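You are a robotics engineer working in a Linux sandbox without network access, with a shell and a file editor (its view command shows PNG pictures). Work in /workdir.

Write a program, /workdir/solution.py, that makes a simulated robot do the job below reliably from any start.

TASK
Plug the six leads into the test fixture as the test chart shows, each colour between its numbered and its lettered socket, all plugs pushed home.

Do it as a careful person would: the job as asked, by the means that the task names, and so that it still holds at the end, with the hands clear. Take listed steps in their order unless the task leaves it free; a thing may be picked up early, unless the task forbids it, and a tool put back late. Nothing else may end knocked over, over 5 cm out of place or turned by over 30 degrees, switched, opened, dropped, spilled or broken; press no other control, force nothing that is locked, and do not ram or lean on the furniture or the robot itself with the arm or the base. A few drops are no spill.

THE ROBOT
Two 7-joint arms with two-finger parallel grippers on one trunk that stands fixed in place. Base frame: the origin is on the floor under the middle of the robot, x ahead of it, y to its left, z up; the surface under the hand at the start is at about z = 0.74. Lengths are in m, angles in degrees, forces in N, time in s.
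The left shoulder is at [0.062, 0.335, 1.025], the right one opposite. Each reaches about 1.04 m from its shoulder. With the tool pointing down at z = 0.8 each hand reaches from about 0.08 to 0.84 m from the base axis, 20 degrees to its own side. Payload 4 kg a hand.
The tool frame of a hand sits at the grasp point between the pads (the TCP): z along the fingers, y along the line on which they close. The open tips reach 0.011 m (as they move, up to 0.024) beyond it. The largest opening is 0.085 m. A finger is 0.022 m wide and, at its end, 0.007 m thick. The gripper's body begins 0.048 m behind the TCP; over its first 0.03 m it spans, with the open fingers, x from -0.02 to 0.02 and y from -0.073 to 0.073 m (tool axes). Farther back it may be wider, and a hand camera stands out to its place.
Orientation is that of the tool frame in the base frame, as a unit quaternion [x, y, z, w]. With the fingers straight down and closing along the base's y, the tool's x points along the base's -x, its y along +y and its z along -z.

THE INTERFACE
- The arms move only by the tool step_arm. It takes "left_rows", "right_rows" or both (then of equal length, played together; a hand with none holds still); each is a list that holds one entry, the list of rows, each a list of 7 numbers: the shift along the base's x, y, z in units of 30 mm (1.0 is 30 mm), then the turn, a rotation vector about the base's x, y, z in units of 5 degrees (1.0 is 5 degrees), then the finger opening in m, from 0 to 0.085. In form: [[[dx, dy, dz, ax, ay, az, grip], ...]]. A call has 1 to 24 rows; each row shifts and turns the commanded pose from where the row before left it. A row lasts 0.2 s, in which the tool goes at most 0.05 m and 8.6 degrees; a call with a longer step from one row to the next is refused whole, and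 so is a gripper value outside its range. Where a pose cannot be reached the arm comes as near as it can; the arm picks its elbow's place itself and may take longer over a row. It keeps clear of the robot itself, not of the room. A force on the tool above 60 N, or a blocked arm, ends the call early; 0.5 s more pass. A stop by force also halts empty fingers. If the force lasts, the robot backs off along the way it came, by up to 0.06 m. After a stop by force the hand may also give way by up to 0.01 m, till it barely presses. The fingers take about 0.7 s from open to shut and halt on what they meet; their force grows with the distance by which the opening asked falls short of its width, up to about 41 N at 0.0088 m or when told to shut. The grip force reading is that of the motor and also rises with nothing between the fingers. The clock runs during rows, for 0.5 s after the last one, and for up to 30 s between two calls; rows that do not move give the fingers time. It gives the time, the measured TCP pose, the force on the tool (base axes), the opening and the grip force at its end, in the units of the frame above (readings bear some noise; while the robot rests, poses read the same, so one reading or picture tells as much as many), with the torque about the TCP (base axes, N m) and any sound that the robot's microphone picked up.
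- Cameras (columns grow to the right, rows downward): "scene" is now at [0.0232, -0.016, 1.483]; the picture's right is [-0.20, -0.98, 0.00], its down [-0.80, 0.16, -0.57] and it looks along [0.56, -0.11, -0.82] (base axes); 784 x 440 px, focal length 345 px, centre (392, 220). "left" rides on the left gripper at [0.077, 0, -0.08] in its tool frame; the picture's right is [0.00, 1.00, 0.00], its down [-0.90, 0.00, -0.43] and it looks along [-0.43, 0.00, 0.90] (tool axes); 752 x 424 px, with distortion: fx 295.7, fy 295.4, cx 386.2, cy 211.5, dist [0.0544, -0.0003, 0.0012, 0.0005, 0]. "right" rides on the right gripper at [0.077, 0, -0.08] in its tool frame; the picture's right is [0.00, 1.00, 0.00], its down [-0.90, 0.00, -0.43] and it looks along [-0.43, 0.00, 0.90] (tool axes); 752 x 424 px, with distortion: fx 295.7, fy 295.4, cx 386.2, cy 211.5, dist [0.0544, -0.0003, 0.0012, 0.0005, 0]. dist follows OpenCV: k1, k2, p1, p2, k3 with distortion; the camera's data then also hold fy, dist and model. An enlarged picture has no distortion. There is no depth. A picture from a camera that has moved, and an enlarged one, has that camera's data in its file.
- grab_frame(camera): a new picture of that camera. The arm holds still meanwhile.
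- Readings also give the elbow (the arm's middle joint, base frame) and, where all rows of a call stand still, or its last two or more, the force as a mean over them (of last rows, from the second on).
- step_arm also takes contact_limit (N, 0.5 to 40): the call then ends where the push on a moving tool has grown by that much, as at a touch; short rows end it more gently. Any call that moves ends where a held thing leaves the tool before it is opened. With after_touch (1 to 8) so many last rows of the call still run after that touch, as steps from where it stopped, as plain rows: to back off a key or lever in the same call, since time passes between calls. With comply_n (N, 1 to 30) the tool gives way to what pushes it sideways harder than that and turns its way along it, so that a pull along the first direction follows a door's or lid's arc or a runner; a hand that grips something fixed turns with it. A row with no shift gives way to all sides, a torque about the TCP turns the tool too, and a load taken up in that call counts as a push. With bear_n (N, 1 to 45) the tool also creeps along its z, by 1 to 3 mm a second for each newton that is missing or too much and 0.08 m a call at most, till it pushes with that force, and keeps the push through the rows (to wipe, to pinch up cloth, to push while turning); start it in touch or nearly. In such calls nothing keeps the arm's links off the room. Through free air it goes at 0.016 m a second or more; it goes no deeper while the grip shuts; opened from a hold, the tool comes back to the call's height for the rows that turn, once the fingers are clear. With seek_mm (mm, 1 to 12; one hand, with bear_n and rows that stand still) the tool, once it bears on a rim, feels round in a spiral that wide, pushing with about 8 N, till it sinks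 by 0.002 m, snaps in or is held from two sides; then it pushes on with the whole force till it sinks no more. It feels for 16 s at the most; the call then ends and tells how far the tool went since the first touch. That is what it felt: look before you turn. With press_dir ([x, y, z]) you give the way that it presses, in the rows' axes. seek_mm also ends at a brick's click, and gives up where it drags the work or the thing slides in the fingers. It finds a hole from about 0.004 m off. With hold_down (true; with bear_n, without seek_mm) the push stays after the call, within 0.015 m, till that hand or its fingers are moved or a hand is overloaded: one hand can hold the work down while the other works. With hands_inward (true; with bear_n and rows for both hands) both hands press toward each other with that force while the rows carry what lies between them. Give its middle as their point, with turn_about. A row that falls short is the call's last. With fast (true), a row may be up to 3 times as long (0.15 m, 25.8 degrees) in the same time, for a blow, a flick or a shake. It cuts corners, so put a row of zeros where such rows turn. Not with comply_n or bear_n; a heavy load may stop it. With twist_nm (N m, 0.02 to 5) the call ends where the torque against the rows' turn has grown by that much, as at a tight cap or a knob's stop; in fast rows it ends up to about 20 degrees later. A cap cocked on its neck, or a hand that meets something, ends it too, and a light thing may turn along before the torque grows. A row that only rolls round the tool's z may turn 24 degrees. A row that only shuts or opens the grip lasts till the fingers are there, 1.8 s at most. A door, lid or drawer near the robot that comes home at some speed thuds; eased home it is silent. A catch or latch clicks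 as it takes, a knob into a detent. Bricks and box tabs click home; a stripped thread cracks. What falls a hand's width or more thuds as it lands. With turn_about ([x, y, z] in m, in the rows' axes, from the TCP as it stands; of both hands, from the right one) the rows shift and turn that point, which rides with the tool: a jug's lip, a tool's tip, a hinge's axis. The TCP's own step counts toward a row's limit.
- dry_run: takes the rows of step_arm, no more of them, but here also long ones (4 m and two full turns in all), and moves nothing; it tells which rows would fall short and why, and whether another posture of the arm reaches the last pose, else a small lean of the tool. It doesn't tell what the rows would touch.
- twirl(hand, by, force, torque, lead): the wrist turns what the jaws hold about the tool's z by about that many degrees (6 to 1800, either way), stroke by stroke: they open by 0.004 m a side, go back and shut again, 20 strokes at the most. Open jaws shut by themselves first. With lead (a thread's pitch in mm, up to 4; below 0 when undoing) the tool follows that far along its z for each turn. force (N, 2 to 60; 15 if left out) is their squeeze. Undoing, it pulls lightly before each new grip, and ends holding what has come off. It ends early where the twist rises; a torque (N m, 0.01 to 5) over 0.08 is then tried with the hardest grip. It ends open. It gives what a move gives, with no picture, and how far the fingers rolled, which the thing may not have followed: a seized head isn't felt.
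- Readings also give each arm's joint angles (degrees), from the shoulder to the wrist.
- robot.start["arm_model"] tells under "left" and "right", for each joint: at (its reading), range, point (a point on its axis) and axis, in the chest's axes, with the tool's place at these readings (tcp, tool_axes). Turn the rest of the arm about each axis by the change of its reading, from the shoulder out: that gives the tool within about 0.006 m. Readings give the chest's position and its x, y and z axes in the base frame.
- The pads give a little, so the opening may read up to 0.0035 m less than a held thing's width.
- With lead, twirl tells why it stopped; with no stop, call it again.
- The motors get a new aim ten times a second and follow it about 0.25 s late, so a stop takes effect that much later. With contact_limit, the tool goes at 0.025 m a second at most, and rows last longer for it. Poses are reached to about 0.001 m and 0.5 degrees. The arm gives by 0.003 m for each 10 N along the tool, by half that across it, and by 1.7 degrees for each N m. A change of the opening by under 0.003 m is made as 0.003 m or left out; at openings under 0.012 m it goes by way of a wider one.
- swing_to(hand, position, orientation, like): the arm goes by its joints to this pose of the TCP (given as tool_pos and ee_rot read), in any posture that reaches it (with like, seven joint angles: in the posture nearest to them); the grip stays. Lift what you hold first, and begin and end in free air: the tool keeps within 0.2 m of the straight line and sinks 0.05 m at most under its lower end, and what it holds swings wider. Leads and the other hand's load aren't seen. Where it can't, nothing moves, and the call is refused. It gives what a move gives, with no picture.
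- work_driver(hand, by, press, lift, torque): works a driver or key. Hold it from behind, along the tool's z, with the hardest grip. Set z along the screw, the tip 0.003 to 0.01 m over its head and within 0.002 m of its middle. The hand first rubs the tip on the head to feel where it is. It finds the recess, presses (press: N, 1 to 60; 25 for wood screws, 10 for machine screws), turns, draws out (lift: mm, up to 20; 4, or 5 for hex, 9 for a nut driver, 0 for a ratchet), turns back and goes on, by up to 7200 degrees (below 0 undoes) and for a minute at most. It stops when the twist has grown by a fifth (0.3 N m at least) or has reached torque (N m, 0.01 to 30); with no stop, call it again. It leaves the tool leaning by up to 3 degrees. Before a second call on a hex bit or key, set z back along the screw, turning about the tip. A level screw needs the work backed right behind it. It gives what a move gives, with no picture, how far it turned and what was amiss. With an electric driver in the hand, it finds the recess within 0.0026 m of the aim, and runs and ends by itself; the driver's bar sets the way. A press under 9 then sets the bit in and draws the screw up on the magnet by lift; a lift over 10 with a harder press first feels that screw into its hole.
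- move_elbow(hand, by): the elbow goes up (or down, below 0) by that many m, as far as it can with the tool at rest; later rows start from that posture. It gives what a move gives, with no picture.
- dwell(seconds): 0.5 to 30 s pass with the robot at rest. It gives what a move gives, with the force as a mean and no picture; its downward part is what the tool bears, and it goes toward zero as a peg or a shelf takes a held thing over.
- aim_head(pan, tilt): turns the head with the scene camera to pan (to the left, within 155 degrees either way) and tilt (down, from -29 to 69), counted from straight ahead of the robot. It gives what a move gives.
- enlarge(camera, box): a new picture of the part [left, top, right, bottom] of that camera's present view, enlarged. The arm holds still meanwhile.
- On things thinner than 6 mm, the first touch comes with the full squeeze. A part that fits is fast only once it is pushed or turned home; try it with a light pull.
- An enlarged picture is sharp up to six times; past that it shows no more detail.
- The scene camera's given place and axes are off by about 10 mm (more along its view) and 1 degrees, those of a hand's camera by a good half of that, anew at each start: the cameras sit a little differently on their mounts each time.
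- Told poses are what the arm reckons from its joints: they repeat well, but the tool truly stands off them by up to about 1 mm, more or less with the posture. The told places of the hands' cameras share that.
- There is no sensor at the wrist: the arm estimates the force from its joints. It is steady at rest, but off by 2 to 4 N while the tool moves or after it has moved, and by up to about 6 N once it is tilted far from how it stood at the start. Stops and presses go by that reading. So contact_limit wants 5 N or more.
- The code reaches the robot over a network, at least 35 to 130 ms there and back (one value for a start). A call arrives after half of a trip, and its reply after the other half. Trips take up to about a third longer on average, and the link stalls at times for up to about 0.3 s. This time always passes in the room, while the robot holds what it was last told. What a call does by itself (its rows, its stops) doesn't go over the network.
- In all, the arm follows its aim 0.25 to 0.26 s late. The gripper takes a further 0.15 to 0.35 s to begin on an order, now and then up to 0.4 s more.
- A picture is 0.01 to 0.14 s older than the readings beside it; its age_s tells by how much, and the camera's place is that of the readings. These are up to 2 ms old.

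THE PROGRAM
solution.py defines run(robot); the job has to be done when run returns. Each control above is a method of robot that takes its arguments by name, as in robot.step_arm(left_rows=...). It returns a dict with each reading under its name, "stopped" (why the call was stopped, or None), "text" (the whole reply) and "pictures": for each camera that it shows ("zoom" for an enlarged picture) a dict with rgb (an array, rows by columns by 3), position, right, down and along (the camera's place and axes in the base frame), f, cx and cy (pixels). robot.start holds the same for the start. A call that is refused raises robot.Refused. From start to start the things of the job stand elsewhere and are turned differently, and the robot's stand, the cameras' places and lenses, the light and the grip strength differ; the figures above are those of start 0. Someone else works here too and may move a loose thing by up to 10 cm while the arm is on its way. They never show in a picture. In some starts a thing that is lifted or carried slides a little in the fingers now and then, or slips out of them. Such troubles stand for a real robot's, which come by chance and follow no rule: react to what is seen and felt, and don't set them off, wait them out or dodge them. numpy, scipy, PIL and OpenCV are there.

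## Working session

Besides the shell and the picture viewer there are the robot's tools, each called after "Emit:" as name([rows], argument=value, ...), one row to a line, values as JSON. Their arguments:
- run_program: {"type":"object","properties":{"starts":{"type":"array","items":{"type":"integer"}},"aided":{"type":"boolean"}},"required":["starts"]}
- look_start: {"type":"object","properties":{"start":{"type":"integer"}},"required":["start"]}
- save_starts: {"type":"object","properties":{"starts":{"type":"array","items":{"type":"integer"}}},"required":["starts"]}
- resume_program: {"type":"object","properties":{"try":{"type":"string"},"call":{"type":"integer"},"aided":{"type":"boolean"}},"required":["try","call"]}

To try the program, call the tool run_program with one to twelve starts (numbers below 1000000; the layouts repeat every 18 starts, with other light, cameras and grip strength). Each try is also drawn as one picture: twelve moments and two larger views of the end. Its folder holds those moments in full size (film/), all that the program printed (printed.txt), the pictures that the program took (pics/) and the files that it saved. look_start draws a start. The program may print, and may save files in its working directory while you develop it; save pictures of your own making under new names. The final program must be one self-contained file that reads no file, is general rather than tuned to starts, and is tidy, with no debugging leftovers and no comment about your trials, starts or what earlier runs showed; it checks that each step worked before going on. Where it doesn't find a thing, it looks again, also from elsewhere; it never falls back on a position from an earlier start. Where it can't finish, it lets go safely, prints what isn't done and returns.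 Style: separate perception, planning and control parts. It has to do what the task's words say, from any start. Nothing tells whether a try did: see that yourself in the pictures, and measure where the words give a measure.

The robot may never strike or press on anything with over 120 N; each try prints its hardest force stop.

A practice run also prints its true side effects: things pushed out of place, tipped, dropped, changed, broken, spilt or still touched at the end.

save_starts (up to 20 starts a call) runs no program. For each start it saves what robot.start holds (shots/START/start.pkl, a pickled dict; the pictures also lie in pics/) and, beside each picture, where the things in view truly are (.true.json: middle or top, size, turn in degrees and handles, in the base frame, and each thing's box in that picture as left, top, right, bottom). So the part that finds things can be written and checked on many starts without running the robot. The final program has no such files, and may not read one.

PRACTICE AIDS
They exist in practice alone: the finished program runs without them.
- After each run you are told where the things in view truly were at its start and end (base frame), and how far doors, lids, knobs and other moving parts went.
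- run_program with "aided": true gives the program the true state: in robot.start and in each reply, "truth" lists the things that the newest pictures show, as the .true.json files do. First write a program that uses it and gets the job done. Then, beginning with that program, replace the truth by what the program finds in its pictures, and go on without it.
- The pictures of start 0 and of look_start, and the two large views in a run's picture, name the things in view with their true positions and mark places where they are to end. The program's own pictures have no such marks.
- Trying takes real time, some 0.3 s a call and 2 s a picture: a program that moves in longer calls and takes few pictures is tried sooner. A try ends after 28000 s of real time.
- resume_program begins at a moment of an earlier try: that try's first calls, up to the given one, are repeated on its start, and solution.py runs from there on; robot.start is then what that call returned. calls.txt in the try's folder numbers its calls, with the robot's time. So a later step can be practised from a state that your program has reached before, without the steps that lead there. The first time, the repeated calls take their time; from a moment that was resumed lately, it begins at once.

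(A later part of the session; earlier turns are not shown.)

Emit:
run_program(starts=[108,109,110,111,112,113,114,115,116,117,118,119])

```text
start 108: the program ran to its end; ended at 1105 s after 633 calls; force stops 0; side effects: none; picture: runs/028_start108/film.png
truly, at the start (base frame, m): red test lead middle [0.412, 0.153, 0.742]; red two-pin plug middle [0.555, 0.213, 0.746], turned -78.0 degrees; red barrel plug middle [0.566, 0.154, 0.746], turned -78.0 degrees; white test lead middle [0.445, 0.043, 0.744]; white two-pin plug middle [0.597, 0.088, 0.746], turned -86.0 degrees; white barrel plug middle [0.597, 0.028, 0.747], turned -84.0 degrees; orange test lead middle [0.504, -0.007, 0.743]; orange two-pin plug middle [0.657, -0.025, 0.746], turned -103.0 degrees; orange barrel plug middle [0.64, -0.082, 0.746], turned -108.0 degrees; yellow test lead middle [0.515, -0.246, 0.743]; yellow two-pin plug middle [0.642, -0.156, 0.746], turned -66.0 degrees; yellow barrel plug middle [0.666, -0.212, 0.746], turned -66.0 degrees; black test lead middle [0.395, -0.239, 0.741]; black two-pin plug middle [0.537, -0.177, 0.746], turned -77.0 degrees; black barrel plug middle [0.55, -0.236, 0.746], turned -77.0 degrees; blue test lead middle [0.515, -0.369, 0.743]
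truly, at the end (base frame, m): red test lead middle [0.592, -0.153, 0.766]; red two-pin plug middle [0.714, 0.02, 0.79], turned -90.0 degrees; red barrel plug middle [0.712, -0.33, 0.79], turned -90.0 degrees; white test lead middle [0.577, -0.063, 0.76]; white two-pin plug middle [0.714, 0.065, 0.79], turned -90.0 degrees; white barrel plug middle [0.712, -0.195, 0.79], turned -91.0 degrees; orange test lead middle [0.573, -0.174, 0.758]; orange two-pin plug middle [0.714, -0.07, 0.79], turned -90.0 degrees; orange barrel plug middle [0.713, -0.285, 0.79], turned -90.0 degrees; yellow test lead middle [0.607, -0.037, 0.764]; yellow two-pin plug middle [0.714, 0.155, 0.79], turned -90.0 degrees; yellow barrel plug middle [0.713, -0.15, 0.79], turned -89.0 degrees; black test lead middle [0.606, -0.167, 0.764]; black two-pin plug middle [0.714, -0.025, 0.79], turned -90.0 degrees; black barrel plug middle [0.713, -0.374, 0.79], turned -92.0 degrees; blue test lead middle [0.593, -0.067, 0.766]
All twelve plugs are home.

start 109: the program ran to its end; ended at 1068 s after 605 calls; force stops 0; side effects: none; picture: runs/028_start109/film.png
truly, at the start (base frame, m): red test lead middle [0.412, 0.348, 0.743]; red two-pin plug middle [0.565, 0.318, 0.746], turned -112.0 degrees; red barrel plug middle [0.541, 0.263, 0.746], turned -112.0 degrees; white test lead middle [0.396, 0.157, 0.743]; white two-pin plug middle [0.546, 0.196, 0.746], turned -86.0 degrees; white barrel plug middle [0.549, 0.136, 0.746], turned -86.0 degrees; orange test lead middle [0.426, 0.013, 0.743]; orange two-pin plug middle [0.576, 0.053, 0.746], turned -86.0 degrees; orange barrel plug middle [0.58, -0.007, 0.746], turned -86.0 degrees; yellow test lead middle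 [0.432, -0.102, 0.743]; yellow two-pin plug middle [0.576, -0.046, 0.746], turned -80.0 degrees; yellow barrel plug middle [0.587, -0.105, 0.746], turned -82.0 degrees; black test lead middle [0.417, -0.164, 0.743]; black two-pin plug middle [0.571, -0.174, 0.746], turned -100.0 degrees; black barrel plug middle [0.558, -0.233, 0.746], turned -109.0 degrees; blue test lead middle [0.454, -0.249, 0.744]
truly, at the end (base frame, m): red test lead middle [0.542, -0.054, 0.766]; red two-pin plug middle [0.664, 0.12, 0.79], turned -90.0 degrees; red barrel plug middle [0.662, -0.23, 0.79], turned -90.0 degrees; white test lead middle [0.531, 0.053, 0.76]; white two-pin plug middle [0.664, 0.165, 0.79], turned -90.0 degrees; white barrel plug middle [0.663, -0.095, 0.79], turned -90.0 degrees; orange test lead middle [0.524, -0.076, 0.758]; orange two-pin plug middle [0.664, 0.03, 0.79], turned -90.0 degrees; orange barrel plug middle [0.663, -0.185, 0.79], turned -91.0 degrees; yellow test lead middle [0.536, 0.088, 0.761]; yellow two-pin plug middle [0.664, 0.255, 0.79], turned -90.0 degrees; yellow barrel plug middle [0.663, -0.05, 0.79], turned -90.0 degrees; black test lead middle [0.545, -0.099, 0.759]; black two-pin plug middle [0.664, 0.075, 0.79], turned -90.0 degrees; black barrel plug middle [0.663, -0.275, 0.789], turned -91.0 degrees; blue test lead middle [0.542, 0.033, 0.766]
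All twelve plugs are home.

start 110: the program ran to its end; ended at 1108 s after 611 calls; force stops 0; side effects: none; picture: runs/028_start110/film.png
truly, at the start (base frame, m): red test lead middle [0.351, 0.268, 0.743]; red two-pin plug middle [0.482, 0.351, 0.746], turned -67.0 degrees; red barrel plug middle [0.504, 0.295, 0.746], turned -67.0 degrees; white test lead middle [0.427, 0.189, 0.743]; white two-pin plug middle [0.578, 0.23, 0.746], turned -87.0 degrees; white barrel plug middle [0.579, 0.17, 0.746], turned -87.0 degrees; orange test lead middle [0.382, 0.075, 0.743]; orange two-pin plug middle [0.535, 0.104, 0.746], turned -90.0 degrees; orange barrel plug middle [0.534, 0.044, 0.746], turned -90.0 degrees; yellow test lead middle [0.41, -0.017, 0.743]; yellow two-pin plug middle [0.565, -0.006, 0.746], turned -97.0 degrees; yellow barrel plug middle [0.557, -0.066, 0.746], turned -97.0 degrees; black test lead middle [0.339, -0.152, 0.743]; black two-pin plug middle [0.489, -0.113, 0.746], turned -86.0 degrees; black barrel plug middle [0.492, -0.173, 0.746], turned -86.0 degrees; blue test lead middle [0.427, -0.215, 0.743]
truly, at the end (base frame, m): red test lead middle [0.492, -0.004, 0.765]; red two-pin plug middle [0.613, 0.17, 0.79], turned -90.0 degrees; red barrel plug middle [0.612, -0.18, 0.79], turned -90.0 degrees; white test lead middle [0.487, 0.102, 0.76]; white two-pin plug middle [0.614, 0.215, 0.79], turned -90.0 degrees; white barrel plug middle [0.613, -0.045, 0.79], turned -91.0 degrees; orange test lead middle [0.474, -0.03, 0.757]; orange two-pin plug middle [0.614, 0.08, 0.79], turned -90.0 degrees; orange barrel plug middle [0.613, -0.135, 0.79], turned -91.0 degrees; yellow test lead middle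 [0.508, 0.141, 0.765]; yellow two-pin plug middle [0.614, 0.305, 0.79], turned -90.0 degrees; yellow barrel plug middle [0.613, 0.0, 0.79], turned -90.0 degrees; black test lead middle [0.493, -0.048, 0.764]; black two-pin plug middle [0.614, 0.125, 0.79], turned -90.0 degrees; black barrel plug middle [0.612, -0.225, 0.79], turned -91.0 degrees; blue test lead middle [0.494, 0.079, 0.764]
All twelve plugs are home.

start 111: the program ran to its end; ended at 1240 s after 665 calls; force stops 0; side effects: none; picture: runs/028_start111/film.png
truly, at the start (base frame, m): red test lead middle [0.274, 0.308, 0.744]; red two-pin plug middle [0.407, 0.403, 0.746], turned -63.0 degrees; red barrel plug middle [0.412, 0.347, 0.746], turned -59.0 degrees; white test lead middle [0.341, 0.263, 0.743]; white two-pin plug middle [0.49, 0.301, 0.746], turned -87.0 degrees; white barrel plug middle [0.496, 0.241, 0.746], turned -91.0 degrees; orange test lead middle [0.317, 0.215, 0.744]; orange two-pin plug middle [0.466, 0.176, 0.746], turned -113.0 degrees; orange barrel plug middle [0.445, 0.126, 0.746], turned -119.0 degrees; yellow test lead middle [0.344, 0.009, 0.743]; yellow two-pin plug middle [0.486, 0.073, 0.746], turned -77.0 degrees; yellow barrel plug middle [0.499, 0.014, 0.746], turned -77.0 degrees; black test lead middle [0.328, -0.134, 0.744]; black two-pin plug middle [0.47, -0.073, 0.746], turned -82.0 degrees; black barrel plug middle [0.484, -0.131, 0.746], turned -82.0 degrees; blue test lead middle [0.331, -0.186, 0.744]
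truly, at the end (base frame, m): red test lead middle [0.458, 0.066, 0.778]; red two-pin plug middle [0.564, 0.22, 0.79], turned -89.0 degrees; red barrel plug middle [0.563, -0.13, 0.791], turned -94.0 degrees; white test lead middle [0.464, 0.104, 0.776]; white two-pin plug middle [0.564, 0.265, 0.79], turned -89.0 degrees; white barrel plug middle [0.563, 0.005, 0.79], turned -91.0 degrees; orange test lead middle [0.425, 0.029, 0.757]; orange two-pin plug middle [0.564, 0.13, 0.79], turned -90.0 degrees; orange barrel plug middle [0.563, -0.085, 0.79], turned -90.0 degrees; yellow test lead middle [0.461, 0.174, 0.767]; yellow two-pin plug middle [0.564, 0.355, 0.79], turned -89.0 degrees; yellow barrel plug middle [0.563, 0.05, 0.789], turned -90.0 degrees; black test lead middle [0.446, -0.006, 0.763]; black two-pin plug middle [0.564, 0.175, 0.79], turned -90.0 degrees; black barrel plug middle [0.563, -0.175, 0.79], turned -91.0 degrees; blue test lead middle [0.443, 0.129, 0.766]
yellow barrel plug: it has moved
All twelve plugs are home.

start 112: the program ran to its end; ended at 1041 s after 581 calls; force stops 0; side effects: none; picture: runs/028_start112/film.png
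truly, at the start (base frame, m): red test lead middle [0.411, 0.43, 0.743]; red two-pin plug middle [0.565, 0.409, 0.746], turned -109.0 degrees; red barrel plug middle [0.545, 0.352, 0.746], turned -109.0 degrees; white test lead middle [0.325, 0.243, 0.742]; white two-pin plug middle [0.48, 0.231, 0.746], turned -106.0 degrees; white barrel plug middle [0.463, 0.173, 0.746], turned -106.0 degrees; orange test lead middle [0.395, 0.123, 0.743]; orange two-pin plug middle [0.55, 0.115, 0.746], turned -104.0 degrees; orange barrel plug middle [0.535, 0.057, 0.746], turned -104.0 degrees; yellow test lead middle [0.387, -0.05, 0.743]; yellow two-pin plug middle [0.532, 0.0, 0.746], turned -83.0 degrees; yellow barrel plug middle [0.543, -0.059, 0.746], turned -82.0 degrees; black test lead middle [0.294, -0.073, 0.741]; black two-pin plug middle [0.443, -0.027, 0.746], turned -84.0 degrees; black barrel plug middle [0.448, -0.087, 0.746], turned -84.0 degrees; blue test lead middle [0.318, -0.2, 0.742]
truly, at the end (base frame, m): red test lead middle [0.493, -0.003, 0.766]; red two-pin plug middle [0.614, 0.17, 0.79], turned -90.0 degrees; red barrel plug middle [0.613, -0.18, 0.79], turned -90.0 degrees; white test lead middle [0.482, 0.108, 0.761]; white two-pin plug middle [0.614, 0.215, 0.79], turned -90.0 degrees; white barrel plug middle [0.613, -0.045, 0.79], turned -90.0 degrees; orange test lead middle [0.473, -0.026, 0.759]; orange two-pin plug middle [0.614, 0.08, 0.79], turned -90.0 degrees; orange barrel plug middle [0.613, -0.135, 0.79], turned -90.0 degrees; yellow test lead middle [0.486, 0.141, 0.761]; yellow two-pin plug middle [0.614, 0.305, 0.79], turned -90.0 degrees; yellow barrel plug middle [0.613, 0.0, 0.79], turned -90.0 degrees; black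 test lead middle [0.494, -0.052, 0.762]; black two-pin plug middle [0.614, 0.125, 0.79], turned -90.0 degrees; black barrel plug middle [0.613, -0.225, 0.789], turned -91.0 degrees; blue test lead middle [0.492, 0.084, 0.767]
All twelve plugs are home.

start 113: the program ran to its end; ended at 1069 s after 592 calls; force stops 0; side effects: none; picture: runs/028_start113/film.png
truly, at the start (base frame, m): red test lead middle [0.475, 0.394, 0.743]; red two-pin plug middle [0.626, 0.36, 0.746], turned -114.0 degrees; red barrel plug middle [0.601, 0.305, 0.746], turned -114.0 degrees; white test lead middle [0.476, 0.206, 0.743]; white two-pin plug middle [0.63, 0.18, 0.746], turned -111.0 degrees; white barrel plug middle [0.608, 0.124, 0.746], turned -111.0 degrees; orange test lead middle [0.455, 0.048, 0.743]; orange two-pin plug middle [0.609, 0.067, 0.746], turned -94.0 degrees; orange barrel plug middle [0.604, 0.007, 0.746], turned -94.0 degrees; yellow test lead middle [0.427, -0.038, 0.743]; yellow two-pin plug middle [0.582, -0.045, 0.746], turned -104.0 degrees; yellow barrel plug middle [0.567, -0.103, 0.746], turned -104.0 degrees; black test lead middle [0.326, -0.088, 0.739]; black two-pin plug middle [0.491, -0.064, 0.747], turned -85.0 degrees; black barrel plug middle [0.458, -0.089, 0.746], turned -72.0 degrees; blue test lead middle [0.466, -0.201, 0.743]
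truly, at the end (base frame, m): red test lead middle [0.543, -0.054, 0.765]; red two-pin plug middle [0.664, 0.12, 0.79], turned -90.0 degrees; red barrel plug middle [0.663, -0.23, 0.79], turned -90.0 degrees; white test lead middle [0.533, 0.048, 0.757]; white two-pin plug middle [0.664, 0.165, 0.79], turned -90.0 degrees; white barrel plug middle [0.663, -0.095, 0.79], turned -91.0 degrees; orange test lead middle [0.539, -0.042, 0.758]; orange two-pin plug middle [0.664, 0.03, 0.79], turned -90.0 degrees; orange barrel plug middle [0.663, -0.185, 0.79], turned -91.0 degrees; yellow test lead middle [0.558, 0.061, 0.76]; yellow two-pin plug middle [0.664, 0.255, 0.79], turned -89.0 degrees; yellow barrel plug middle [0.663, -0.05, 0.79], turned -89.0 degrees; black test lead middle [0.554, -0.071, 0.763]; black two-pin plug middle [0.664, 0.075, 0.79], turned -90.0 degrees; black barrel plug middle [0.663, -0.274, 0.79], turned -92.0 degrees; blue test lead middle [0.553, 0.015, 0.765]
All twelve plugs are home.

start 114: the program ran to its end; ended at 998 s after 563 calls; force stops 0; side effects: none; picture: runs/028_start114/film.png
truly, at the start (base frame, m): red test lead middle [0.398, 0.253, 0.743]; red two-pin plug middle [0.553, 0.267, 0.746], turned -96.0 degrees; red barrel plug middle [0.546, 0.208, 0.746], turned -96.0 degrees; white test lead middle [0.406, 0.081, 0.743]; white two-pin plug middle [0.554, 0.129, 0.746], turned -83.0 degrees; white barrel plug middle [0.56, 0.069, 0.746], turned -83.0 degrees; orange test lead middle [0.361, -0.01, 0.743]; orange two-pin plug middle [0.513, 0.025, 0.746], turned -88.0 degrees; orange barrel plug middle [0.514, -0.035, 0.746], turned -88.0 degrees; yellow test lead middle [0.422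, -0.122, 0.743]; yellow two-pin plug middle [0.572, -0.082, 0.746], turned -86.0 degrees; yellow barrel plug middle [0.575, -0.142, 0.746], turned -86.0 degrees; black test lead middle [0.353, -0.268, 0.745]; black two-pin plug middle [0.507, -0.209, 0.746], turned -73.0 degrees; black barrel plug middle [0.495, -0.261, 0.747], turned -72.0 degrees; blue test lead middle [0.364, -0.293, 0.743]
truly, at the end (base frame, m): red test lead middle [0.492, -0.104, 0.767]; red two-pin plug middle [0.613, 0.07, 0.79], turned -90.0 degrees; red barrel plug middle [0.612, -0.28, 0.79], turned -91.0 degrees; white test lead middle [0.48, 0.002, 0.761]; white two-pin plug middle [0.613, 0.115, 0.79], turned -90.0 degrees; white barrel plug middle [0.612, -0.145, 0.79], turned -90.0 degrees; orange test lead middle [0.476, -0.106, 0.758]; orange two-pin plug middle [0.614, -0.02, 0.79], turned -90.0 degrees; orange barrel plug middle [0.613, -0.235, 0.79], turned -92.0 degrees; yellow test lead middle [0.488, 0.035, 0.761]; yellow two-pin plug middle [0.614, 0.205, 0.79], turned -90.0 degrees; yellow barrel plug middle [0.613, -0.1, 0.79], turned -90.0 degrees; black test lead middle [0.494, -0.152, 0.763]; black two-pin plug middle [0.614, 0.025, 0.79], turned -90.0 degrees; black barrel plug middle [0.612, -0.325, 0.79], turned -91.0 degrees; blue test lead middle [0.492, -0.016, 0.768]
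All twelve plugs are home.

start 115: the program ran to its end; ended at 1135 s after 635 calls; force stops 0; side effects: none; picture: runs/028_start115/film.png
truly, at the start (base frame, m): red test lead middle [0.456, 0.296, 0.743]; red two-pin plug middle [0.611, 0.289, 0.746], turned -104.0 degrees; red barrel plug middle [0.596, 0.231, 0.746], turned -104.0 degrees; white test lead middle [0.493, 0.118, 0.743]; white two-pin plug middle [0.633, 0.188, 0.746], turned -76.0 degrees; white barrel plug middle [0.647, 0.131, 0.746], turned -76.0 degrees; orange test lead middle [0.519, 0.093, 0.745]; orange two-pin plug middle [0.684, 0.075, 0.746], turned -103.0 degrees; orange barrel plug middle [0.643, 0.022, 0.746], turned -100.0 degrees; yellow test lead middle [0.525, -0.093, 0.743]; yellow two-pin plug middle [0.667, -0.046, 0.746], turned -74.0 degrees; yellow barrel plug middle [0.683, -0.104, 0.746], turned -74.0 degrees; black test lead middle [0.427, -0.102, 0.742]; black two-pin plug middle [0.58, -0.073, 0.746], turned -90.0 degrees; black barrel plug middle [0.579, -0.133, 0.746], turned -90.0 degrees; blue test lead middle [0.528, -0.246, 0.743]
truly, at the end (base frame, m): red test lead middle [0.592, -0.052, 0.767]; red two-pin plug middle [0.713, 0.12, 0.79], turned -90.0 degrees; red barrel plug middle [0.713, -0.23, 0.79], turned -90.0 degrees; white test lead middle [0.582, 0.05, 0.759]; white two-pin plug middle [0.714, 0.165, 0.79], turned -90.0 degrees; white barrel plug middle [0.713, -0.095, 0.79], turned -90.0 degrees; orange test lead middle [0.576, -0.06, 0.756]; orange two-pin plug middle [0.714, 0.03, 0.79], turned -90.0 degrees; orange barrel plug middle [0.713, -0.185, 0.789], turned -90.0 degrees; yellow test lead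 middle [0.588, 0.085, 0.76]; yellow two-pin plug middle [0.714, 0.255, 0.79], turned -89.0 degrees; yellow barrel plug middle [0.713, -0.05, 0.79], turned -90.0 degrees; black test lead middle [0.603, -0.087, 0.764]; black two-pin plug middle [0.714, 0.075, 0.79], turned -90.0 degrees; black barrel plug middle [0.713, -0.275, 0.79], turned -92.0 degrees; blue test lead middle [0.607, 0.007, 0.767]
blue two-pin plug: it slipped in the fingers
All twelve plugs are home.

start 116: the program ran to its end; ended at 1390 s after 758 calls; force stops 0; side effects: none; picture: runs/028_start116/film.png
truly, at the start (base frame, m): red test lead middle [0.416, 0.25, 0.743]; red two-pin plug middle [0.571, 0.246, 0.746], turned -102.0 degrees; red barrel plug middle [0.557, 0.188, 0.746], turned -102.0 degrees; white test lead middle [0.388, 0.133, 0.743]; white two-pin plug middle [0.543, 0.13, 0.746], turned -102.0 degrees; white barrel plug middle [0.53, 0.072, 0.746], turned -102.0 degrees; orange test lead middle [0.392, -0.093, 0.745]; orange two-pin plug middle [0.525, -0.004, 0.746], turned -67.0 degrees; orange barrel plug middle [0.535, -0.055, 0.746], turned -69.0 degrees; yellow test lead middle [0.377, -0.109, 0.743]; yellow two-pin plug middle [0.535, -0.13, 0.746], turned -105.0 degrees; yellow barrel plug middle [0.507, -0.184, 0.746], turned -102.0 degrees; black test lead middle [0.431, -0.28, 0.743]; black two-pin plug middle [0.578, -0.229, 0.746], turned -82.0 degrees; black barrel plug middle [0.586, -0.289, 0.746], turned -82.0 degrees; blue test lead middle [0.399, -0.45, 0.743]
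truly, at the end (base frame, m): red test lead middle [0.493, -0.152, 0.765]; red two-pin plug middle [0.614, 0.02, 0.79], turned -90.0 degrees; red barrel plug middle [0.613, -0.33, 0.789], turned -90.0 degrees; white test lead middle [0.506, -0.036, 0.763]; white two-pin plug middle [0.614, 0.065, 0.79], turned -90.0 degrees; white barrel plug middle [0.612, -0.195, 0.79], turned -90.0 degrees; orange test lead middle [0.521, -0.101, 0.768]; orange two-pin plug middle [0.614, -0.07, 0.79], turned -90.0 degrees; orange barrel plug middle [0.613, -0.284, 0.79], turned -93.0 degrees; yellow test lead middle [0.534, -0.011, 0.765]; yellow two-pin plug middle [0.614, 0.155, 0.79], turned -89.0 degrees; yellow barrel plug middle [0.613, -0.15, 0.79], turned -91.0 degrees; black test lead middle [0.497, -0.206, 0.763]; black two-pin plug middle [0.614, -0.025, 0.79], turned -90.0 degrees; black barrel plug middle [0.613, -0.375, 0.79], turned -90.0 degrees; blue test lead middle [0.493, -0.066, 0.765]
yellow two-pin plug: something holds the right hand back
All twelve plugs are home.

start 117: the program ran to its end; ended at 2748 s after 1316 calls; force stops 0; side effects: none; picture: runs/028_start117/film.png
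truly, at the start (base frame, m): red test lead middle [0.424, 0.472, 0.743]; red two-pin plug middle [0.576, 0.439, 0.746], turned -113.0 degrees; red barrel plug middle [0.551, 0.384, 0.746], turned -113.0 degrees; white test lead middle [0.418, 0.209, 0.743]; white two-pin plug middle [0.551, 0.289, 0.746], turned -70.0 degrees; white barrel plug middle [0.571, 0.233, 0.746], turned -70.0 degrees; orange test lead middle [0.4, 0.101, 0.743]; orange two-pin plug middle [0.532, 0.183, 0.746], turned -69.0 degrees; orange barrel plug middle [0.552, 0.126, 0.746], turned -69.0 degrees; yellow test lead middle [0.412, -0.05, 0.744]; yellow two-pin plug middle [0.53, 0.046, 0.746], turned -68.0 degrees; yellow barrel plug middle [0.564, -0.004, 0.746], turned -61.0 degrees; black test lead middle [0.368, -0.034, 0.745]; black two-pin plug middle [0.522, -0.081, 0.747], turned -109.0 degrees; black barrel plug middle [0.485, -0.124, 0.747], turned -124.0 degrees; blue test lead middle [0.393, -0.171, 0.743]
truly, at the end (base frame, m): red test lead middle [0.493, 0.045, 0.767]; red two-pin plug middle [0.614, 0.22, 0.79], turned -89.0 degrees; red barrel plug middle [0.613, -0.13, 0.79], turned -90.0 degrees; white test lead middle [0.479, 0.142, 0.76]; white two-pin plug middle [0.613, 0.265, 0.79], turned -90.0 degrees; white barrel plug middle [0.613, 0.005, 0.79], turned -91.0 degrees; orange test lead middle [0.477, 0.038, 0.757]; orange two-pin plug middle [0.614, 0.13, 0.79], turned -90.0 degrees; orange barrel plug middle [0.613, -0.085, 0.79], turned -91.0 degrees; yellow test lead middle [0.49, 0.179, 0.761]; yellow two-pin plug middle [0.614, 0.355, 0.79], turned -89.0 degrees; yellow barrel plug middle [0.613, 0.05, 0.79], turned -91.0 degrees; black test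 lead middle [0.487, 0.045, 0.751]; black two-pin plug middle [0.614, 0.175, 0.79], turned -90.0 degrees; black barrel plug middle [0.59, -0.147, 0.747], turned -149.0 degrees; blue test lead middle [0.436, 0.034, 0.755]
black barrel plug: the fingers shut to 0.0 mm
black barrel plug: the fingers shut to 0.0 mm
black barrel plug: the fingers shut to 0.0 mm
black barrel plug: the fingers shut to 0.0 mm
black barrel plug: the fingers shut to 0.0 mm
black barrel plug: the fingers shut to 0.0 mm
black barrel plug: the fingers shut to 0.0 mm
black barrel plug: the fingers shut to 0.0 mm
black barrel plug: the fingers shut to 0.0 mm
black barrel plug: the fingers shut to 0.0 mm
black barrel plug: the fingers shut to 0.0 mm
black barrel plug: the fingers shut to 0.0 mm
black barrel plug: the fingers shut to 0.0 mm
black barrel plug: the fingers shut to 0.0 mm
black barrel plug: the fingers shut to 0.0 mm
black barrel plug: the fingers shut to 0.0 mm
black barrel plug: the fingers shut to 0.0 mm
black barrel plug: the fingers shut to 0.0 mm
black barrel plug: the fingers shut to 0.0 mm
black barrel plug: the fingers shut to 0.0 mm
black two-pin plug: it has moved
blue two-pin plug: it has moved
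blue two-pin plug: the fingers shut to 13.2 mm
blue two-pin plug: it has moved
blue two-pin plug: it has moved
blue two-pin plug: it has moved
blue two-pin plug: it has moved
blue two-pin plug: the fingers shut to 14.4 mm
blue two-pin plug: the fingers shut to 13.2 mm
blue two-pin plug: the fingers shut to 13.6 mm
blue two-pin plug: the fingers shut to 0.0 mm
blue two-pin plug: the fingers shut to 12.8 mm
blue two-pin plug: the fingers shut to 13.2 mm
blue two-pin plug: the fingers shut to 0.0 mm
blue two-pin plug: the fingers shut to 13.2 mm
Not plugged in: blue two-pin, black barrel

start 118: the program ran to its end; ended at 1818 s after 877 calls; force stops 0; side effects: none; picture: runs/028_start118/film.png
truly, at the start (base frame, m): red test lead middle [0.429, 0.326, 0.743]; red two-pin plug middle [0.583, 0.303, 0.746], turned -110.0 degrees; red barrel plug middle [0.562, 0.247, 0.746], turned -110.0 degrees; white test lead middle [0.407, 0.073, 0.743]; white two-pin plug middle [0.557, 0.141, 0.746], turned -76.0 degrees; white barrel plug middle [0.549, 0.087, 0.746], turned -69.0 degrees; orange test lead middle [0.389, 0.033, 0.743]; orange two-pin plug middle [0.543, 0.043, 0.747], turned -94.0 degrees; orange barrel plug middle [0.536, -0.016, 0.746], turned -99.0 degrees; yellow test lead middle [0.432, -0.192, 0.743]; yellow two-pin plug middle [0.538, -0.077, 0.746], turned -53.0 degrees; yellow barrel plug middle [0.57, -0.127, 0.746], turned -56.0 degrees; black test lead middle [0.399, -0.262, 0.744]; black two-pin plug middle [0.552, -0.207, 0.746], turned -76.0 degrees; black barrel plug middle [0.546, -0.264, 0.746], turned -77.0 degrees; blue test lead middle [0.397, -0.381, 0.743]
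truly, at the end (base frame, m): red test lead middle [0.492, -0.103, 0.769]; red two-pin plug middle [0.614, 0.07, 0.79], turned -90.0 degrees; red barrel plug middle [0.613, -0.28, 0.79], turned -90.0 degrees; white test lead middle [0.487, -0.012, 0.766]; white two-pin plug middle [0.614, 0.115, 0.79], turned -90.0 degrees; white barrel plug middle [0.613, -0.145, 0.79], turned 88.0 degrees; orange test lead middle [0.489, -0.118, 0.764]; orange two-pin plug middle [0.577, 0.034, 0.754], turned -76.0 degrees; orange barrel plug middle [0.612, -0.235, 0.79], turned -91.0 degrees; yellow test lead middle [0.49, 0.028, 0.763]; yellow two-pin plug middle [0.614, 0.205, 0.79], turned -90.0 degrees; yellow barrel plug middle [0.613, -0.1, 0.79], turned -90.0 degrees; black test lead middle [0.496, -0.154, 0.763]; black two-pin plug middle [0.614, 0.025, 0.79], turned -90.0 degrees; black barrel plug middle [0.612, -0.325, 0.79], turned -91.0 degrees; blue test lead middle [0.529, -0.039, 0.776]
orange two-pin plug: the fingers shut to 0.0 mm
orange two-pin plug: the fingers shut to 0.0 mm
orange two-pin plug: the fingers shut to 0.0 mm
orange two-pin plug: the fingers shut to 0.0 mm
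orange two-pin plug: the fingers shut to 0.0 mm
orange two-pin plug: the fingers shut to 0.0 mm
orange two-pin plug: the fingers shut to 0.0 mm
orange two-pin plug: the fingers shut to 0.0 mm
orange two-pin plug: the fingers shut to 0.0 mm
orange two-pin plug: the fingers shut to 0.0 mm
orange two-pin plug: the fingers shut to 0.0 mm
orange two-pin plug: the fingers shut to 0.0 mm
orange two-pin plug: the fingers shut to 0.0 mm
orange two-pin plug: the fingers shut to 0.0 mm
orange two-pin plug: the fingers shut to 0.0 mm
orange two-pin plug: the fingers shut to 0.0 mm
orange two-pin plug: the fingers shut to 0.0 mm
orange two-pin plug: the fingers shut to 0.0 mm
orange two-pin plug: the fingers shut to 0.0 mm
orange two-pin plug: the fingers shut to 0.0 mm
Not plugged in: orange two-pin

start 119: the program ran to its end; ended at 1075 s after 597 calls; force stops 0; side effects: none; picture: runs/028_start119/film.png
truly, at the start (base frame, m): red test lead middle [0.463, 0.215, 0.743]; red two-pin plug middle [0.615, 0.246, 0.746], turned -90.0 degrees; red barrel plug middle [0.615, 0.186, 0.746], turned -90.0 degrees; white test lead middle [0.417, 0.035, 0.743]; white two-pin plug middle [0.564, 0.086, 0.746], turned -82.0 degrees; white barrel plug middle [0.571, 0.026, 0.746], turned -82.0 degrees; orange test lead middle [0.441, -0.055, 0.743]; orange two-pin plug middle [0.596, -0.041, 0.746], turned -96.0 degrees; orange barrel plug middle [0.589, -0.101, 0.746], turned -96.0 degrees; yellow test lead middle [0.459, -0.184, 0.743]; yellow two-pin plug middle [0.612, -0.158, 0.746], turned -92.0 degrees; yellow barrel plug middle [0.61, -0.218, 0.746], turned -92.0 degrees; black test lead middle [0.377, -0.137, 0.743]; black two-pin plug middle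 [0.528, -0.175, 0.747], turned -116.0 degrees; black barrel plug middle [0.502, -0.229, 0.747], turned -116.0 degrees; blue test lead middle [0.439, -0.366, 0.743]
truly, at the end (base frame, m): red test lead middle [0.543, -0.154, 0.766]; red two-pin plug middle [0.664, 0.02, 0.79], turned -90.0 degrees; red barrel plug middle [0.663, -0.33, 0.79], turned -90.0 degrees; white test lead middle [0.53, -0.053, 0.759]; white two-pin plug middle [0.664, 0.065, 0.79], turned -90.0 degrees; white barrel plug middle [0.663, -0.195, 0.789], turned -91.0 degrees; orange test lead middle [0.523, -0.175, 0.758]; orange two-pin plug middle [0.664, -0.07, 0.79], turned -90.0 degrees; orange barrel plug middle [0.663, -0.285, 0.79], turned -91.0 degrees; yellow test lead middle [0.546, -0.026, 0.759]; yellow two-pin plug middle [0.664, 0.155, 0.79], turned -90.0 degrees; yellow barrel plug middle [0.663, -0.15, 0.79], turned -92.0 degrees; black test lead middle [0.544, -0.2, 0.761]; black two-pin plug middle [0.664, -0.025, 0.79], turned -90.0 degrees; black barrel plug middle [0.663, -0.375, 0.79], turned -91.0 degrees; blue test lead middle [0.543, -0.065, 0.764]
All twelve plugs are home.
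```

```bash
cd /workdir; ls runs/028_start117 runs/028_start117/film; ls runs/028_start117/pics | wc -l; sed -n 1,3p runs/028_start118/calls.txt | cut -c1-300; cat dev/turns.py | head -50
```

```text
runs/028_start117:
calls.txt
film
film.png
pics
printed.txt
solution.py

runs/028_start117/film:
00_0s.png
01_36s.png
02_124s.png
03_236s.png
04_373s.png
05_604s.png
06_955s.png
07_1175s.png
08_1454s.png
09_1790s.png
10_2447s.png
11_2748s.png
688
1 3.4 s swing_to
2 7.7 s swing_to
3 8.8 s aim_head
import sys,re,glob
def turns(r):
    out=[];cur=None
    for l in open(f'/workdir/runs/{r}/log.txt'):
        w=l.split()
        if '=====' in l:
            cur=dict(call=int(w[0][1:]),n=('k' if w[4]=='black' else w[4][0])+w[5][0].upper(),h=w[3][0],f='A'*(w[3]=='aside'),lines=[]);out.append(cur)
        if cur is None: continue
        cur['lines'].append(l)
        if 'measure_plug' in l and 'None' not in l:
            a=[float(x) for x in re.search(r'\| (.*?)\)',l).group(1).split()]
            if abs(a[1])>8: cur['f']+=f'p{a[1]:.0f}'
            if abs(a[2])>12: cur['f']+=f'r{a[2]:.0f}'
        if '] grasp' in l and '[0. 0. 0.]' not in l: cur['f']+='e'
        if 'stay=True' in l: cur['f']+='s'
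        if 'resting_pose' in l: cur['f']+='R'
        if '] hand_over' in l: cur['f']+='H'
        if 'SLACK' in l: cur['f']+='~'
        if 'first touch' in l: cur['f']+='k'
        if 'TRAPPED' in l: cur['f']+='T'
        if '] plug_in' in l and 'raised' not in l: cur['f']+='+' if 'snap' in l else '-'
        if '] press_home' in l and 'raised' not in l: cur['f']+='P+' if 'snap' in l else 'P-'
        if 'PRINT' in l and 'plug:' in l: cur['f']+='!'+''.join(x[0] for x in l.split('plug: ')[1].split()[-3:])
        if 'SOCKET' in l: cur['f']+=f'<{w[3]}{w[4][0]}>'
        if 'MISSING' in l: cur['f']+='?'
    return out
if __name__=='__main__':
    if len(sys.argv)==2:
        for d in sorted(glob.glob(f'/workdir/runs/{sys.argv[1]}_*'),key=lambda d:int(d.split('start')[1])):
            r=d.split('/')[-1];print(r[9:]+':',*[(f"{i}." if t['f']!='+' else '')+t['n']+(':'+t['f'] if t['f']!='+' else '') for i,t in enumerate(turns(r))])
    else:
        T=turns(sys.argv[1])
        for i in eval(sys.argv[2]):
            for l in T[i]['lines']:
                if not re.search(r'(step_arm|swing_to) stops so far[^|]*$',l) and 'ORDER' not in l and 'cord_on -' not in l and 'raised' not in l and not ('fit_plug 3' in l): print(l.rstrip()[:int(sys.argv[3]) if len(sys.argv)>3 else 210])
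```

View /workdir/runs/028_start118/film.png

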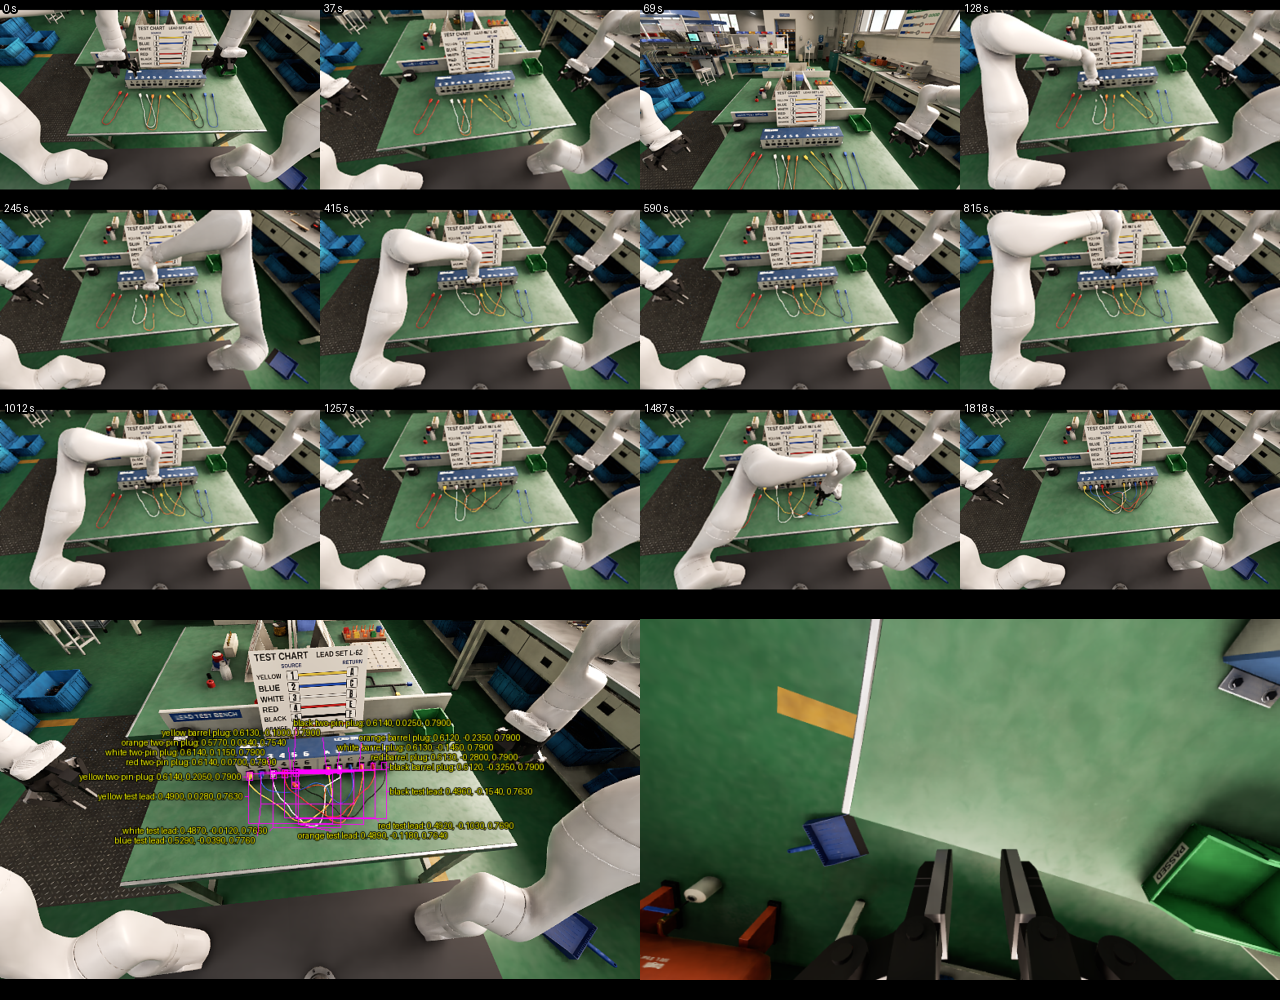

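```bash
cd /workdir; ls runs/028_start118/pics | sed -n 1,12p; ls runs/028_start118/pics/*.png | wc -l; awk '{printf "%s:%s ", $1, substr($4,1,2)} $4=="swing_to"{printf "(%s)\n",$2}' runs/028_start118/calls.txt | sed -E 's/[0-9]+:st /./g' | sed -n 4,22p | cut -c1-220; cat dev/mont.py; cat dev/x_resume.py
```

```text
000_left.json
000_left.png
000_right.json
000_right.png
000_scene.json
000_scene.png
005_scene.json
005_scene.png
007_scene.json
007_scene.png
008_zoom.json
008_zoom.png
218
..33:gr ..36:gr ..39:gr ..42:gr ..45:gr ..48:gr ..51:gr .53:sw (67.9)
54:ai 55:gr 56:en 57:ai 58:gr 59:en 60:en 61:en 62:en 63:en 64:en ..67:en ..70:en ..73:en .75:dr ..78:en ....83:en .85:en .................103:sw (146.1)
104:en 105:en 106:en ..109:en ..112:en ..115:en .117:dr ..120:en ....125:en .127:en ..........138:sw (216.1)
139:en 140:en 141:en ..144:en ..147:en ..150:en .152:dr ..155:en ....160:en .162:en ..........173:sw (288.8)
174:en 175:en 176:en ..179:en ..182:en ..185:en .187:dr ..190:en ....195:en .197:en .............211:sw (356.7)
212:en 213:en 214:en ..217:en ..220:en ..223:en .225:dr ..228:en ....233:en .235:en .....................257:dr .......265:sw (443.4)
266:en 267:en 268:en .270:dr .......278:sw (476.9)
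279:en 280:en 281:en .283:dr .......291:sw (510.4)
292:en 293:en 294:en .296:dr .......304:sw (544.6)
305:en 306:en 307:en .309:dr .......317:sw (577.7)
318:en 319:en 320:en .322:dr .......330:sw (613.5)
331:en 332:en 333:en .335:dr .......343:sw (646.4)
344:en 345:en 346:en .348:dr .......356:sw (679.5)
357:en 358:en 359:en .361:dr .......369:sw (715.7)
370:en 371:en 372:en .374:dr .......382:sw (750.2)
383:en 384:en 385:en .387:dr .......395:sw (784.9)
396:en 397:en 398:en .400:dr .......408:sw (818.8)
409:en 410:en 411:en .413:dr .......421:sw (854.5)
422:en 423:en 424:en .426:dr .......434:sw (888.5)
import sys, cv2, numpy as np
def montage(ims, cols, out, scale=1.0):
    h=max(i.shape[0] for i in ims); w=max(i.shape[1] for i in ims)
    rows=(len(ims)+cols-1)//cols
    M=np.zeros((rows*h,cols*w,3),np.uint8)
    for k,i in enumerate(ims):
        if i.ndim==2: i=cv2.cvtColor(i,cv2.COLOR_GRAY2BGR)
        r,c=divmod(k,cols); M[r*h:r*h+i.shape[0],c*w:c*w+i.shape[1]]=i
    if scale!=1: M=cv2.resize(M,None,fx=scale,fy=scale,interpolation=cv2.INTER_AREA if scale<1 else cv2.INTER_CUBIC)
    cv2.imwrite(out,M)
if __name__=='__main__':
    out=sys.argv[1]; cols=int(sys.argv[2]); sc=float(sys.argv[3])
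    ims=[]
    for f in sys.argv[4:]:
        i=cv2.imread(f); cv2.putText(i,f.split('/')[-1],(3,14),0,0.5,(0,255,255),1); ims.append(i)
    montage(ims,cols,out,sc)
# usage: x_resume.py RUN CALL  -> solution.py that resumes the job at that call (a call just after a park)
exec(open('/workdir/dev/load.py').read())
import base64
run,call=sys.argv[1],int(sys.argv[2])
start=pickle.load(open(f'/workdir/shots/{int(run.split("start")[1])%18}/start.pkl','rb'))
cal=[r[2][2] for r in recs(run,'calibrate')]
cams={}
for n,c,o,_ in recs(run,'measure_plug,layout'):
    v=(o[0][0][0] if n=='measure_plug' else o[0][0]).view
    f=os.path.basename(v.picture['file'])
    if n=='layout':
        cams['scene']=v.balance
        if c<=call+6: lay=o
    else:
        k=min(('left',1),('right',2),key=lambda h:np.linalg.norm(View(v.picture,cal[h[1]][0]).centre-v.centre))[0];cams[k]=v.balance
chart=next(recs(run,'read_chart'))[2][2]
D=dict(arm_model=start['arm_model'],cal=[(m,f.origin,f.yaw) for m,f,e in cal],bal=cams,chart=chart,edge=lay[2],wanted=lay[3])
code=''.join(open(f).read() for f in sorted(glob.glob('/workdir/src/*.py')))+f'''
import base64 as _b64, pickle as _pk
_D=_pk.loads(_b64.b64decode({base64.b64encode(pickle.dumps(D))!r}))
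def run(robot):
    pics={{n:robot.grab_frame(camera=n)["pictures"][n] for n in ("scene","left","right")}}
    robot.start=dict(robot.dwell(seconds=0.5),arm_model=_D["arm_model"],pictures=pics)
    job=Job(robot)
    for i,n in ((1,"left"),(2,"right")):
        h=job.hands[n];m,o,y=_D["cal"][i];h.camera.mount=m;h.fixture=Frame(o,y);h.camera.balance=_D["bal"][n]
    m,o,y=_D["cal"][3];job.head.mount=m;job.fixture=Frame(o,y);job.head.balance=_D["bal"]["scene"];job.mat_edge=_D["edge"]
    job.seated.update({{n:HOME for n in _D["chart"] if n not in _D["wanted"]}})
    job.planner=Planner({{n:h.reach for n,h in job.hands.items()}},job.fixture,_D["chart"],job.seated)
    job.check_sockets=lambda:None
    globals()["MOST_TURNS"]={sys.argv[3] if len(sys.argv)>3 else 3}
    {sys.argv[4] if len(sys.argv)>4 else "job.work()"}
'''+open('/workdir/dev/hook.py').read()+open('/workdir/dev/hook2.py').read()+(open(sys.argv[5]).read() if len(sys.argv)>5 else '')
open('/workdir/solution.py','w').write(code)
```

```bash
cd /workdir; cat src/45_bench.py
```

```text
# ======================================================================================
# Perception: what lies round the plugs
# ======================================================================================

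def thick_part(mask, cells):
    return cv2.morphologyEx(np.uint8(mask), cv2.MORPH_OPEN, cv2.getStructuringElement(cv2.MORPH_ELLIPSE, (cells, cells)))


@dataclass(frozen=True, eq=False)
class Clutter:
    """What lies near a plug, as a point for each square mm."""
    tops: np.ndarray  # of everything
    solids: np.ndarray  # the tops of other plugs, which do not give way under a finger
    cord: list  # frames along the plug's own cord, which is no part of the rest


def trace_cord(sights, plug, bench_z, length):
    """Frames along a plug's cord, 1 cm apart and heading toward the plug, as far as the sights show it."""
    index = COLOURS.index(plug.colour)
    images = [cv2.GaussianBlur(sight.shares[..., index] - 0.5 * sight.shares[..., MAT], (0, 0),
                               0.001 * sight.view.scale_at(plug.frame.origin)) for sight in sights]

    def evidence(points):
        pixels = [sight.view.project(points) for sight in sights]
        return np.mean([look_up(image, at) * sight.view.shows(at) for sight, image, at in zip(sights, images, pixels)], axis=0)

    paths, scores = plug.frame.outer([[[-BODY_HALF_LENGTH, 0, 0], [SLEEVE_END, 0, 0]]]), np.zeros(1)
    swerves = box_part(*[(-0.007, -0.0035, -0.0013, 0.0, 0.0013, 0.0035, 0.007)] * 3)
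    for _ in range(round(length / 0.01)):
        ways = paths[:, -1:] - paths[:, -2:-1] + swerves
        ends = paths[:, -1:] + 0.01 * ways / np.linalg.norm(ways, axis=-1, keepdims=True)
        ends[..., 2] = ends[..., 2].clip(bench_z + CORD_RADIUS)
        totals = scores[:, None] + evidence(ends) + evidence((ends + paths[:, -1:]) / 2) - 12000 * (swerves ** 2).sum(1)
        kept = np.unravel_index(np.argsort(-totals, axis=None)[:200], totals.shape)
        paths, scores = np.concatenate([paths[kept[0]], ends[kept][:, None]], axis=1), totals[kept]
    path, seen = paths[0], evidence(paths[:1])[0] > 0.4
    frames = []
    for step in range(2, len(path) - 1):
        if not seen[step - 2:step + 1].any():
            break
        way = path[step - 1] - path[step + 1]
        frames += [Frame(path[step], bearing(way), bearing((np.hypot(*way[:2]), way[2])))] * int(seen[step])
    return frames


def find_clutter(sights, plug, bench_z, radius):
    """Whatever lies near a plug, as far as the sights agree on it."""
    sheet = Sheet.square(Frame(np.r_[plug.frame.origin[:2], bench_z]), radius, 0.001)
    points, cord = sheet.points(), trace_cord(sights, plug, bench_z, radius)
    beliefs = []  # of each pixel: 0 for the mat, 1 for a thing, between them where it can't be told
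    covers = []  # the pixels in which another lead hides the plug
    for sight in sights:
        def draw(frames, parts):
            return fill_hulls(sight.blank.shape, [sight.view.project(frame.outer(part)) for frame, part in product(frames, parts)])

        def foreign(colours):
            return thick_part(sum(sight.shares[..., COLOURS.index(colour)] for colour in colours if colour != plug.colour) > 0.7, 5)

        own = draw([plug.frame], [BODY[plug.kind], SLEEVE, *PINS[plug.kind]])
        own |= ((draw([plug.frame], [round_part((SLEEVE_END, 0.004), (-0.04, 0.008))])
                 | draw(cord, [round_part((-0.013, 0.006), (0.013, 0.006))]))
                & grow(sight.shares[..., COLOURS.index(plug.colour)] > 0.5, 2))
        body = grow(draw([plug.frame], [BODY[plug.kind], SLEEVE]), 3)
        beside = foreign(COLOURS if plug.colour in HUES else HUES) > grow(draw([plug.frame], PINS[plug.kind]), 3) | body
        beliefs.append(np.float32(np.where(sight.blank | (grow(own, 3) > beside), 0.5, sight.shares[..., MAT] < 0.5)))
        covers.append(body & foreign(HUES))

    def filled(height):
        pixels = [sight.view.project(points + height * UP) for sight in sights]
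        votes = np.array([np.where(sight.view.shows(at), look_up(belief, at), 0.5)
                          for sight, belief, at in zip(sights, beliefs, pixels)])
        return thick_part((votes.min(0) > 0.25) & (votes.mean(0) > 0.74), 3)

    def surveyed(place):
        around = place + box_part((-0.02, 0.02), (-0.02, 0.02), (0.0, 0.015))
        shown = sum(sight.view.shows(sight.view.project(around)).all() for sight in sights)
        return shown > 1 and np.linalg.norm(place - plug.frame.origin) < radius - 0.012

    low, bodies = filled(CORD_RADIUS), filled(BODY_HALF_HEIGHT)
    solid = bodies & grow(thick_part(bodies, 9), 2)
    flat_cords = grow(low > grow(thick_part(low, 11), 2), 1)
    for sight, belief, covered in zip(sights, beliefs, covers):
        belief[look_up(flat_cords, sheet.cell(sight.view.ground(bench_z + CORD_RADIUS))) > 0] *= 0.5
        other_half = thick_part((belief == 1) & (sight.shares[..., COLOURS.index(plug.colour)] > 0.7), 5)
        belief[other_half > 0] = 1.3  # of the same lead, which does not stand out where it runs over the plug
        belief[thick_part(covered, 5) > 0] = 1
    top = 2 * CORD_RADIUS * low
    for height in np.arange(0.006, 0.062, 0.003):
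        top[filled(height) > 0] = height + CORD_RADIUS
    return Clutter((points + top[..., None] * UP)[top > 0], points[solid > 0] + 2 * BODY_HALF_HEIGHT * UP,
                   [frame for frame in cord if surveyed(frame.origin)])


def find_mat_edge(sight, fixture):
    """How far toward the robot the mat reaches, as an x of the fixture's frame."""
    sheet = Sheet(bench_frame(fixture), (-0.6, -0.15), (-0.4, 0.4), 0.002)
    seen = sight.view.shows(sight.view.project(sheet.points()))
    bare = sight.at(sheet.points())[..., MAT].sum(1) <= 0.4 * seen.sum(1)
    return -0.146 - sheet.step * np.r_[bare, True].argmax()


class Layout:
    """Where the wanted plugs lie on the bench, and where there is room. `mirages` are finds that close looks did not bear out."""

    def __init__(self, sights, fixture, mat_edge, wanted, mirages=()):
        self.mat_edge, self.wanted, self.mirages = mat_edge, wanted, mirages
        self.sheet = Sheet(bench_frame(fixture, BODY_HALF_HEIGHT), (mat_edge - 0.03, 0.03), (-0.56, 0.56), 0.001)
        shares = np.max([sight.at(self.sheet.points()) for sight in sights], axis=0)
        self.taken, self.blank = shares[..., MAT] < 0.6, shares.sum(-1) < 0.3
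        self.colours = cv2.GaussianBlur(shares, (0, 0), 1.6)[..., :MAT].argmax(-1)
        self.plugs = {}
        self.add_plugs(sights)

    @property
    def missing(self):
        return sorted(self.wanted - set(self.plugs))

    def add_plugs(self, sights):
        def alike(plug, others):
            return [other.colour for other in others if np.linalg.norm(plug.frame.origin - other.frame.origin) < 0.012]

        known, missing = list(self.plugs.values()), self.missing
        for colour in {colour for colour, _ in missing}:
            spotted = [plug for sight in sights for plug in spot_plugs(sight, self.sheet, colour)
                       if not alike(plug, known) and alike(plug, self.mirages).count(colour) < 1 + 4 * plug.quality]
            for plug in best_ends(spotted, [kind for kind in KINDS if (colour, kind) in missing]):
                self.plugs[plug.name] = plug

    def lead(self, colour):
        return self.taken & ~self.blank & (self.colours == COLOURS.index(colour))

    def room_at(self, colour, places):
        """How far each of a table of places is from everything but the lead of this colour."""
        others = thick_part(self.taken > grow(self.lead(colour), 2), 2)
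        return look_up(np.float32(ndimage.distance_transform_edt(1 - others) * self.sheet.step), self.sheet.cell(places))

    def bend(self, plug, other_end):
        """Where a plug's cord turns back: the visible part that is furthest from both ends."""
        _, parts, stats, _ = cv2.connectedComponentsWithStats(thick_part(self.lead(plug.colour), 2))
        points = np.vstack([plug.frame.outer([-0.08, 0, 0]), self.sheet.points()[(parts > 0) & (stats[parts, 4] > 150)]])
        lengths = np.linalg.norm(points - plug.frame.origin, axis=1) + np.linalg.norm(points - other_end, axis=1)
        return points[np.argmax(lengths * (lengths < CORD_LENGTH + 0.06))]

    def overhang(self, colour):
        """Frames along a cord that runs off the mat's near edge, heading inward; none if it does not."""
        points = self.sheet.points()
        inside = self.sheet.frame.inner(points)[..., 0] - self.mat_edge
        count, parts = cv2.connectedComponents(thick_part(self.lead(colour), 2))
        for part in range(1, count):
            cord, depths = points[parts == part], inside[parts == part]
            if depths.min() < 0.008 and depths.max() > 0.025:
                rings = np.int32(np.linalg.norm(cord - cord[depths.argmin()], axis=1) / 0.01)
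                stations = [cord[rings == ring].mean(0) for ring in np.unique(rings)[1:10]]
                return [Frame(here, bearing(after - before)) for before, here, after in zip(stations, stations[1:], stations[2:])]
        return []


EMPTY, PROUD, HOME = "empty", "proud", "home"


def socket_state(view, unused, fixture, socket):
    """Whether a socket holds a plug and how deep, by how it differs from a view of it `unused`."""
    y, half = SOCKET_Y[socket], 0.007 if socket in NUMBERS else 0.004
    back = Sheet(fixture, (-0.025, -0.016), (y - 0.005, y + 0.005), 0.001)
    now, before = (back.paint(v)[0] for v in (view, unused))
    covered = (np.abs(now - before).max(-1) > 0.25 * before.max()).mean()
    rims = Sheet(replace(fixture, pitch=90.0), (-0.001, 0.003), (y - half, y + half), 0.0005)
    now, before = (rims.paint(v)[0].mean(-1).ravel() for v in (view, unused))
    if np.corrcoef(now, before)[0, 1] > 0.5 and now.mean() < 1.8 * before.mean():
        return PROUD if covered > 0.55 else EMPTY
    return HOME if covered > 0.4 else EMPTY
```

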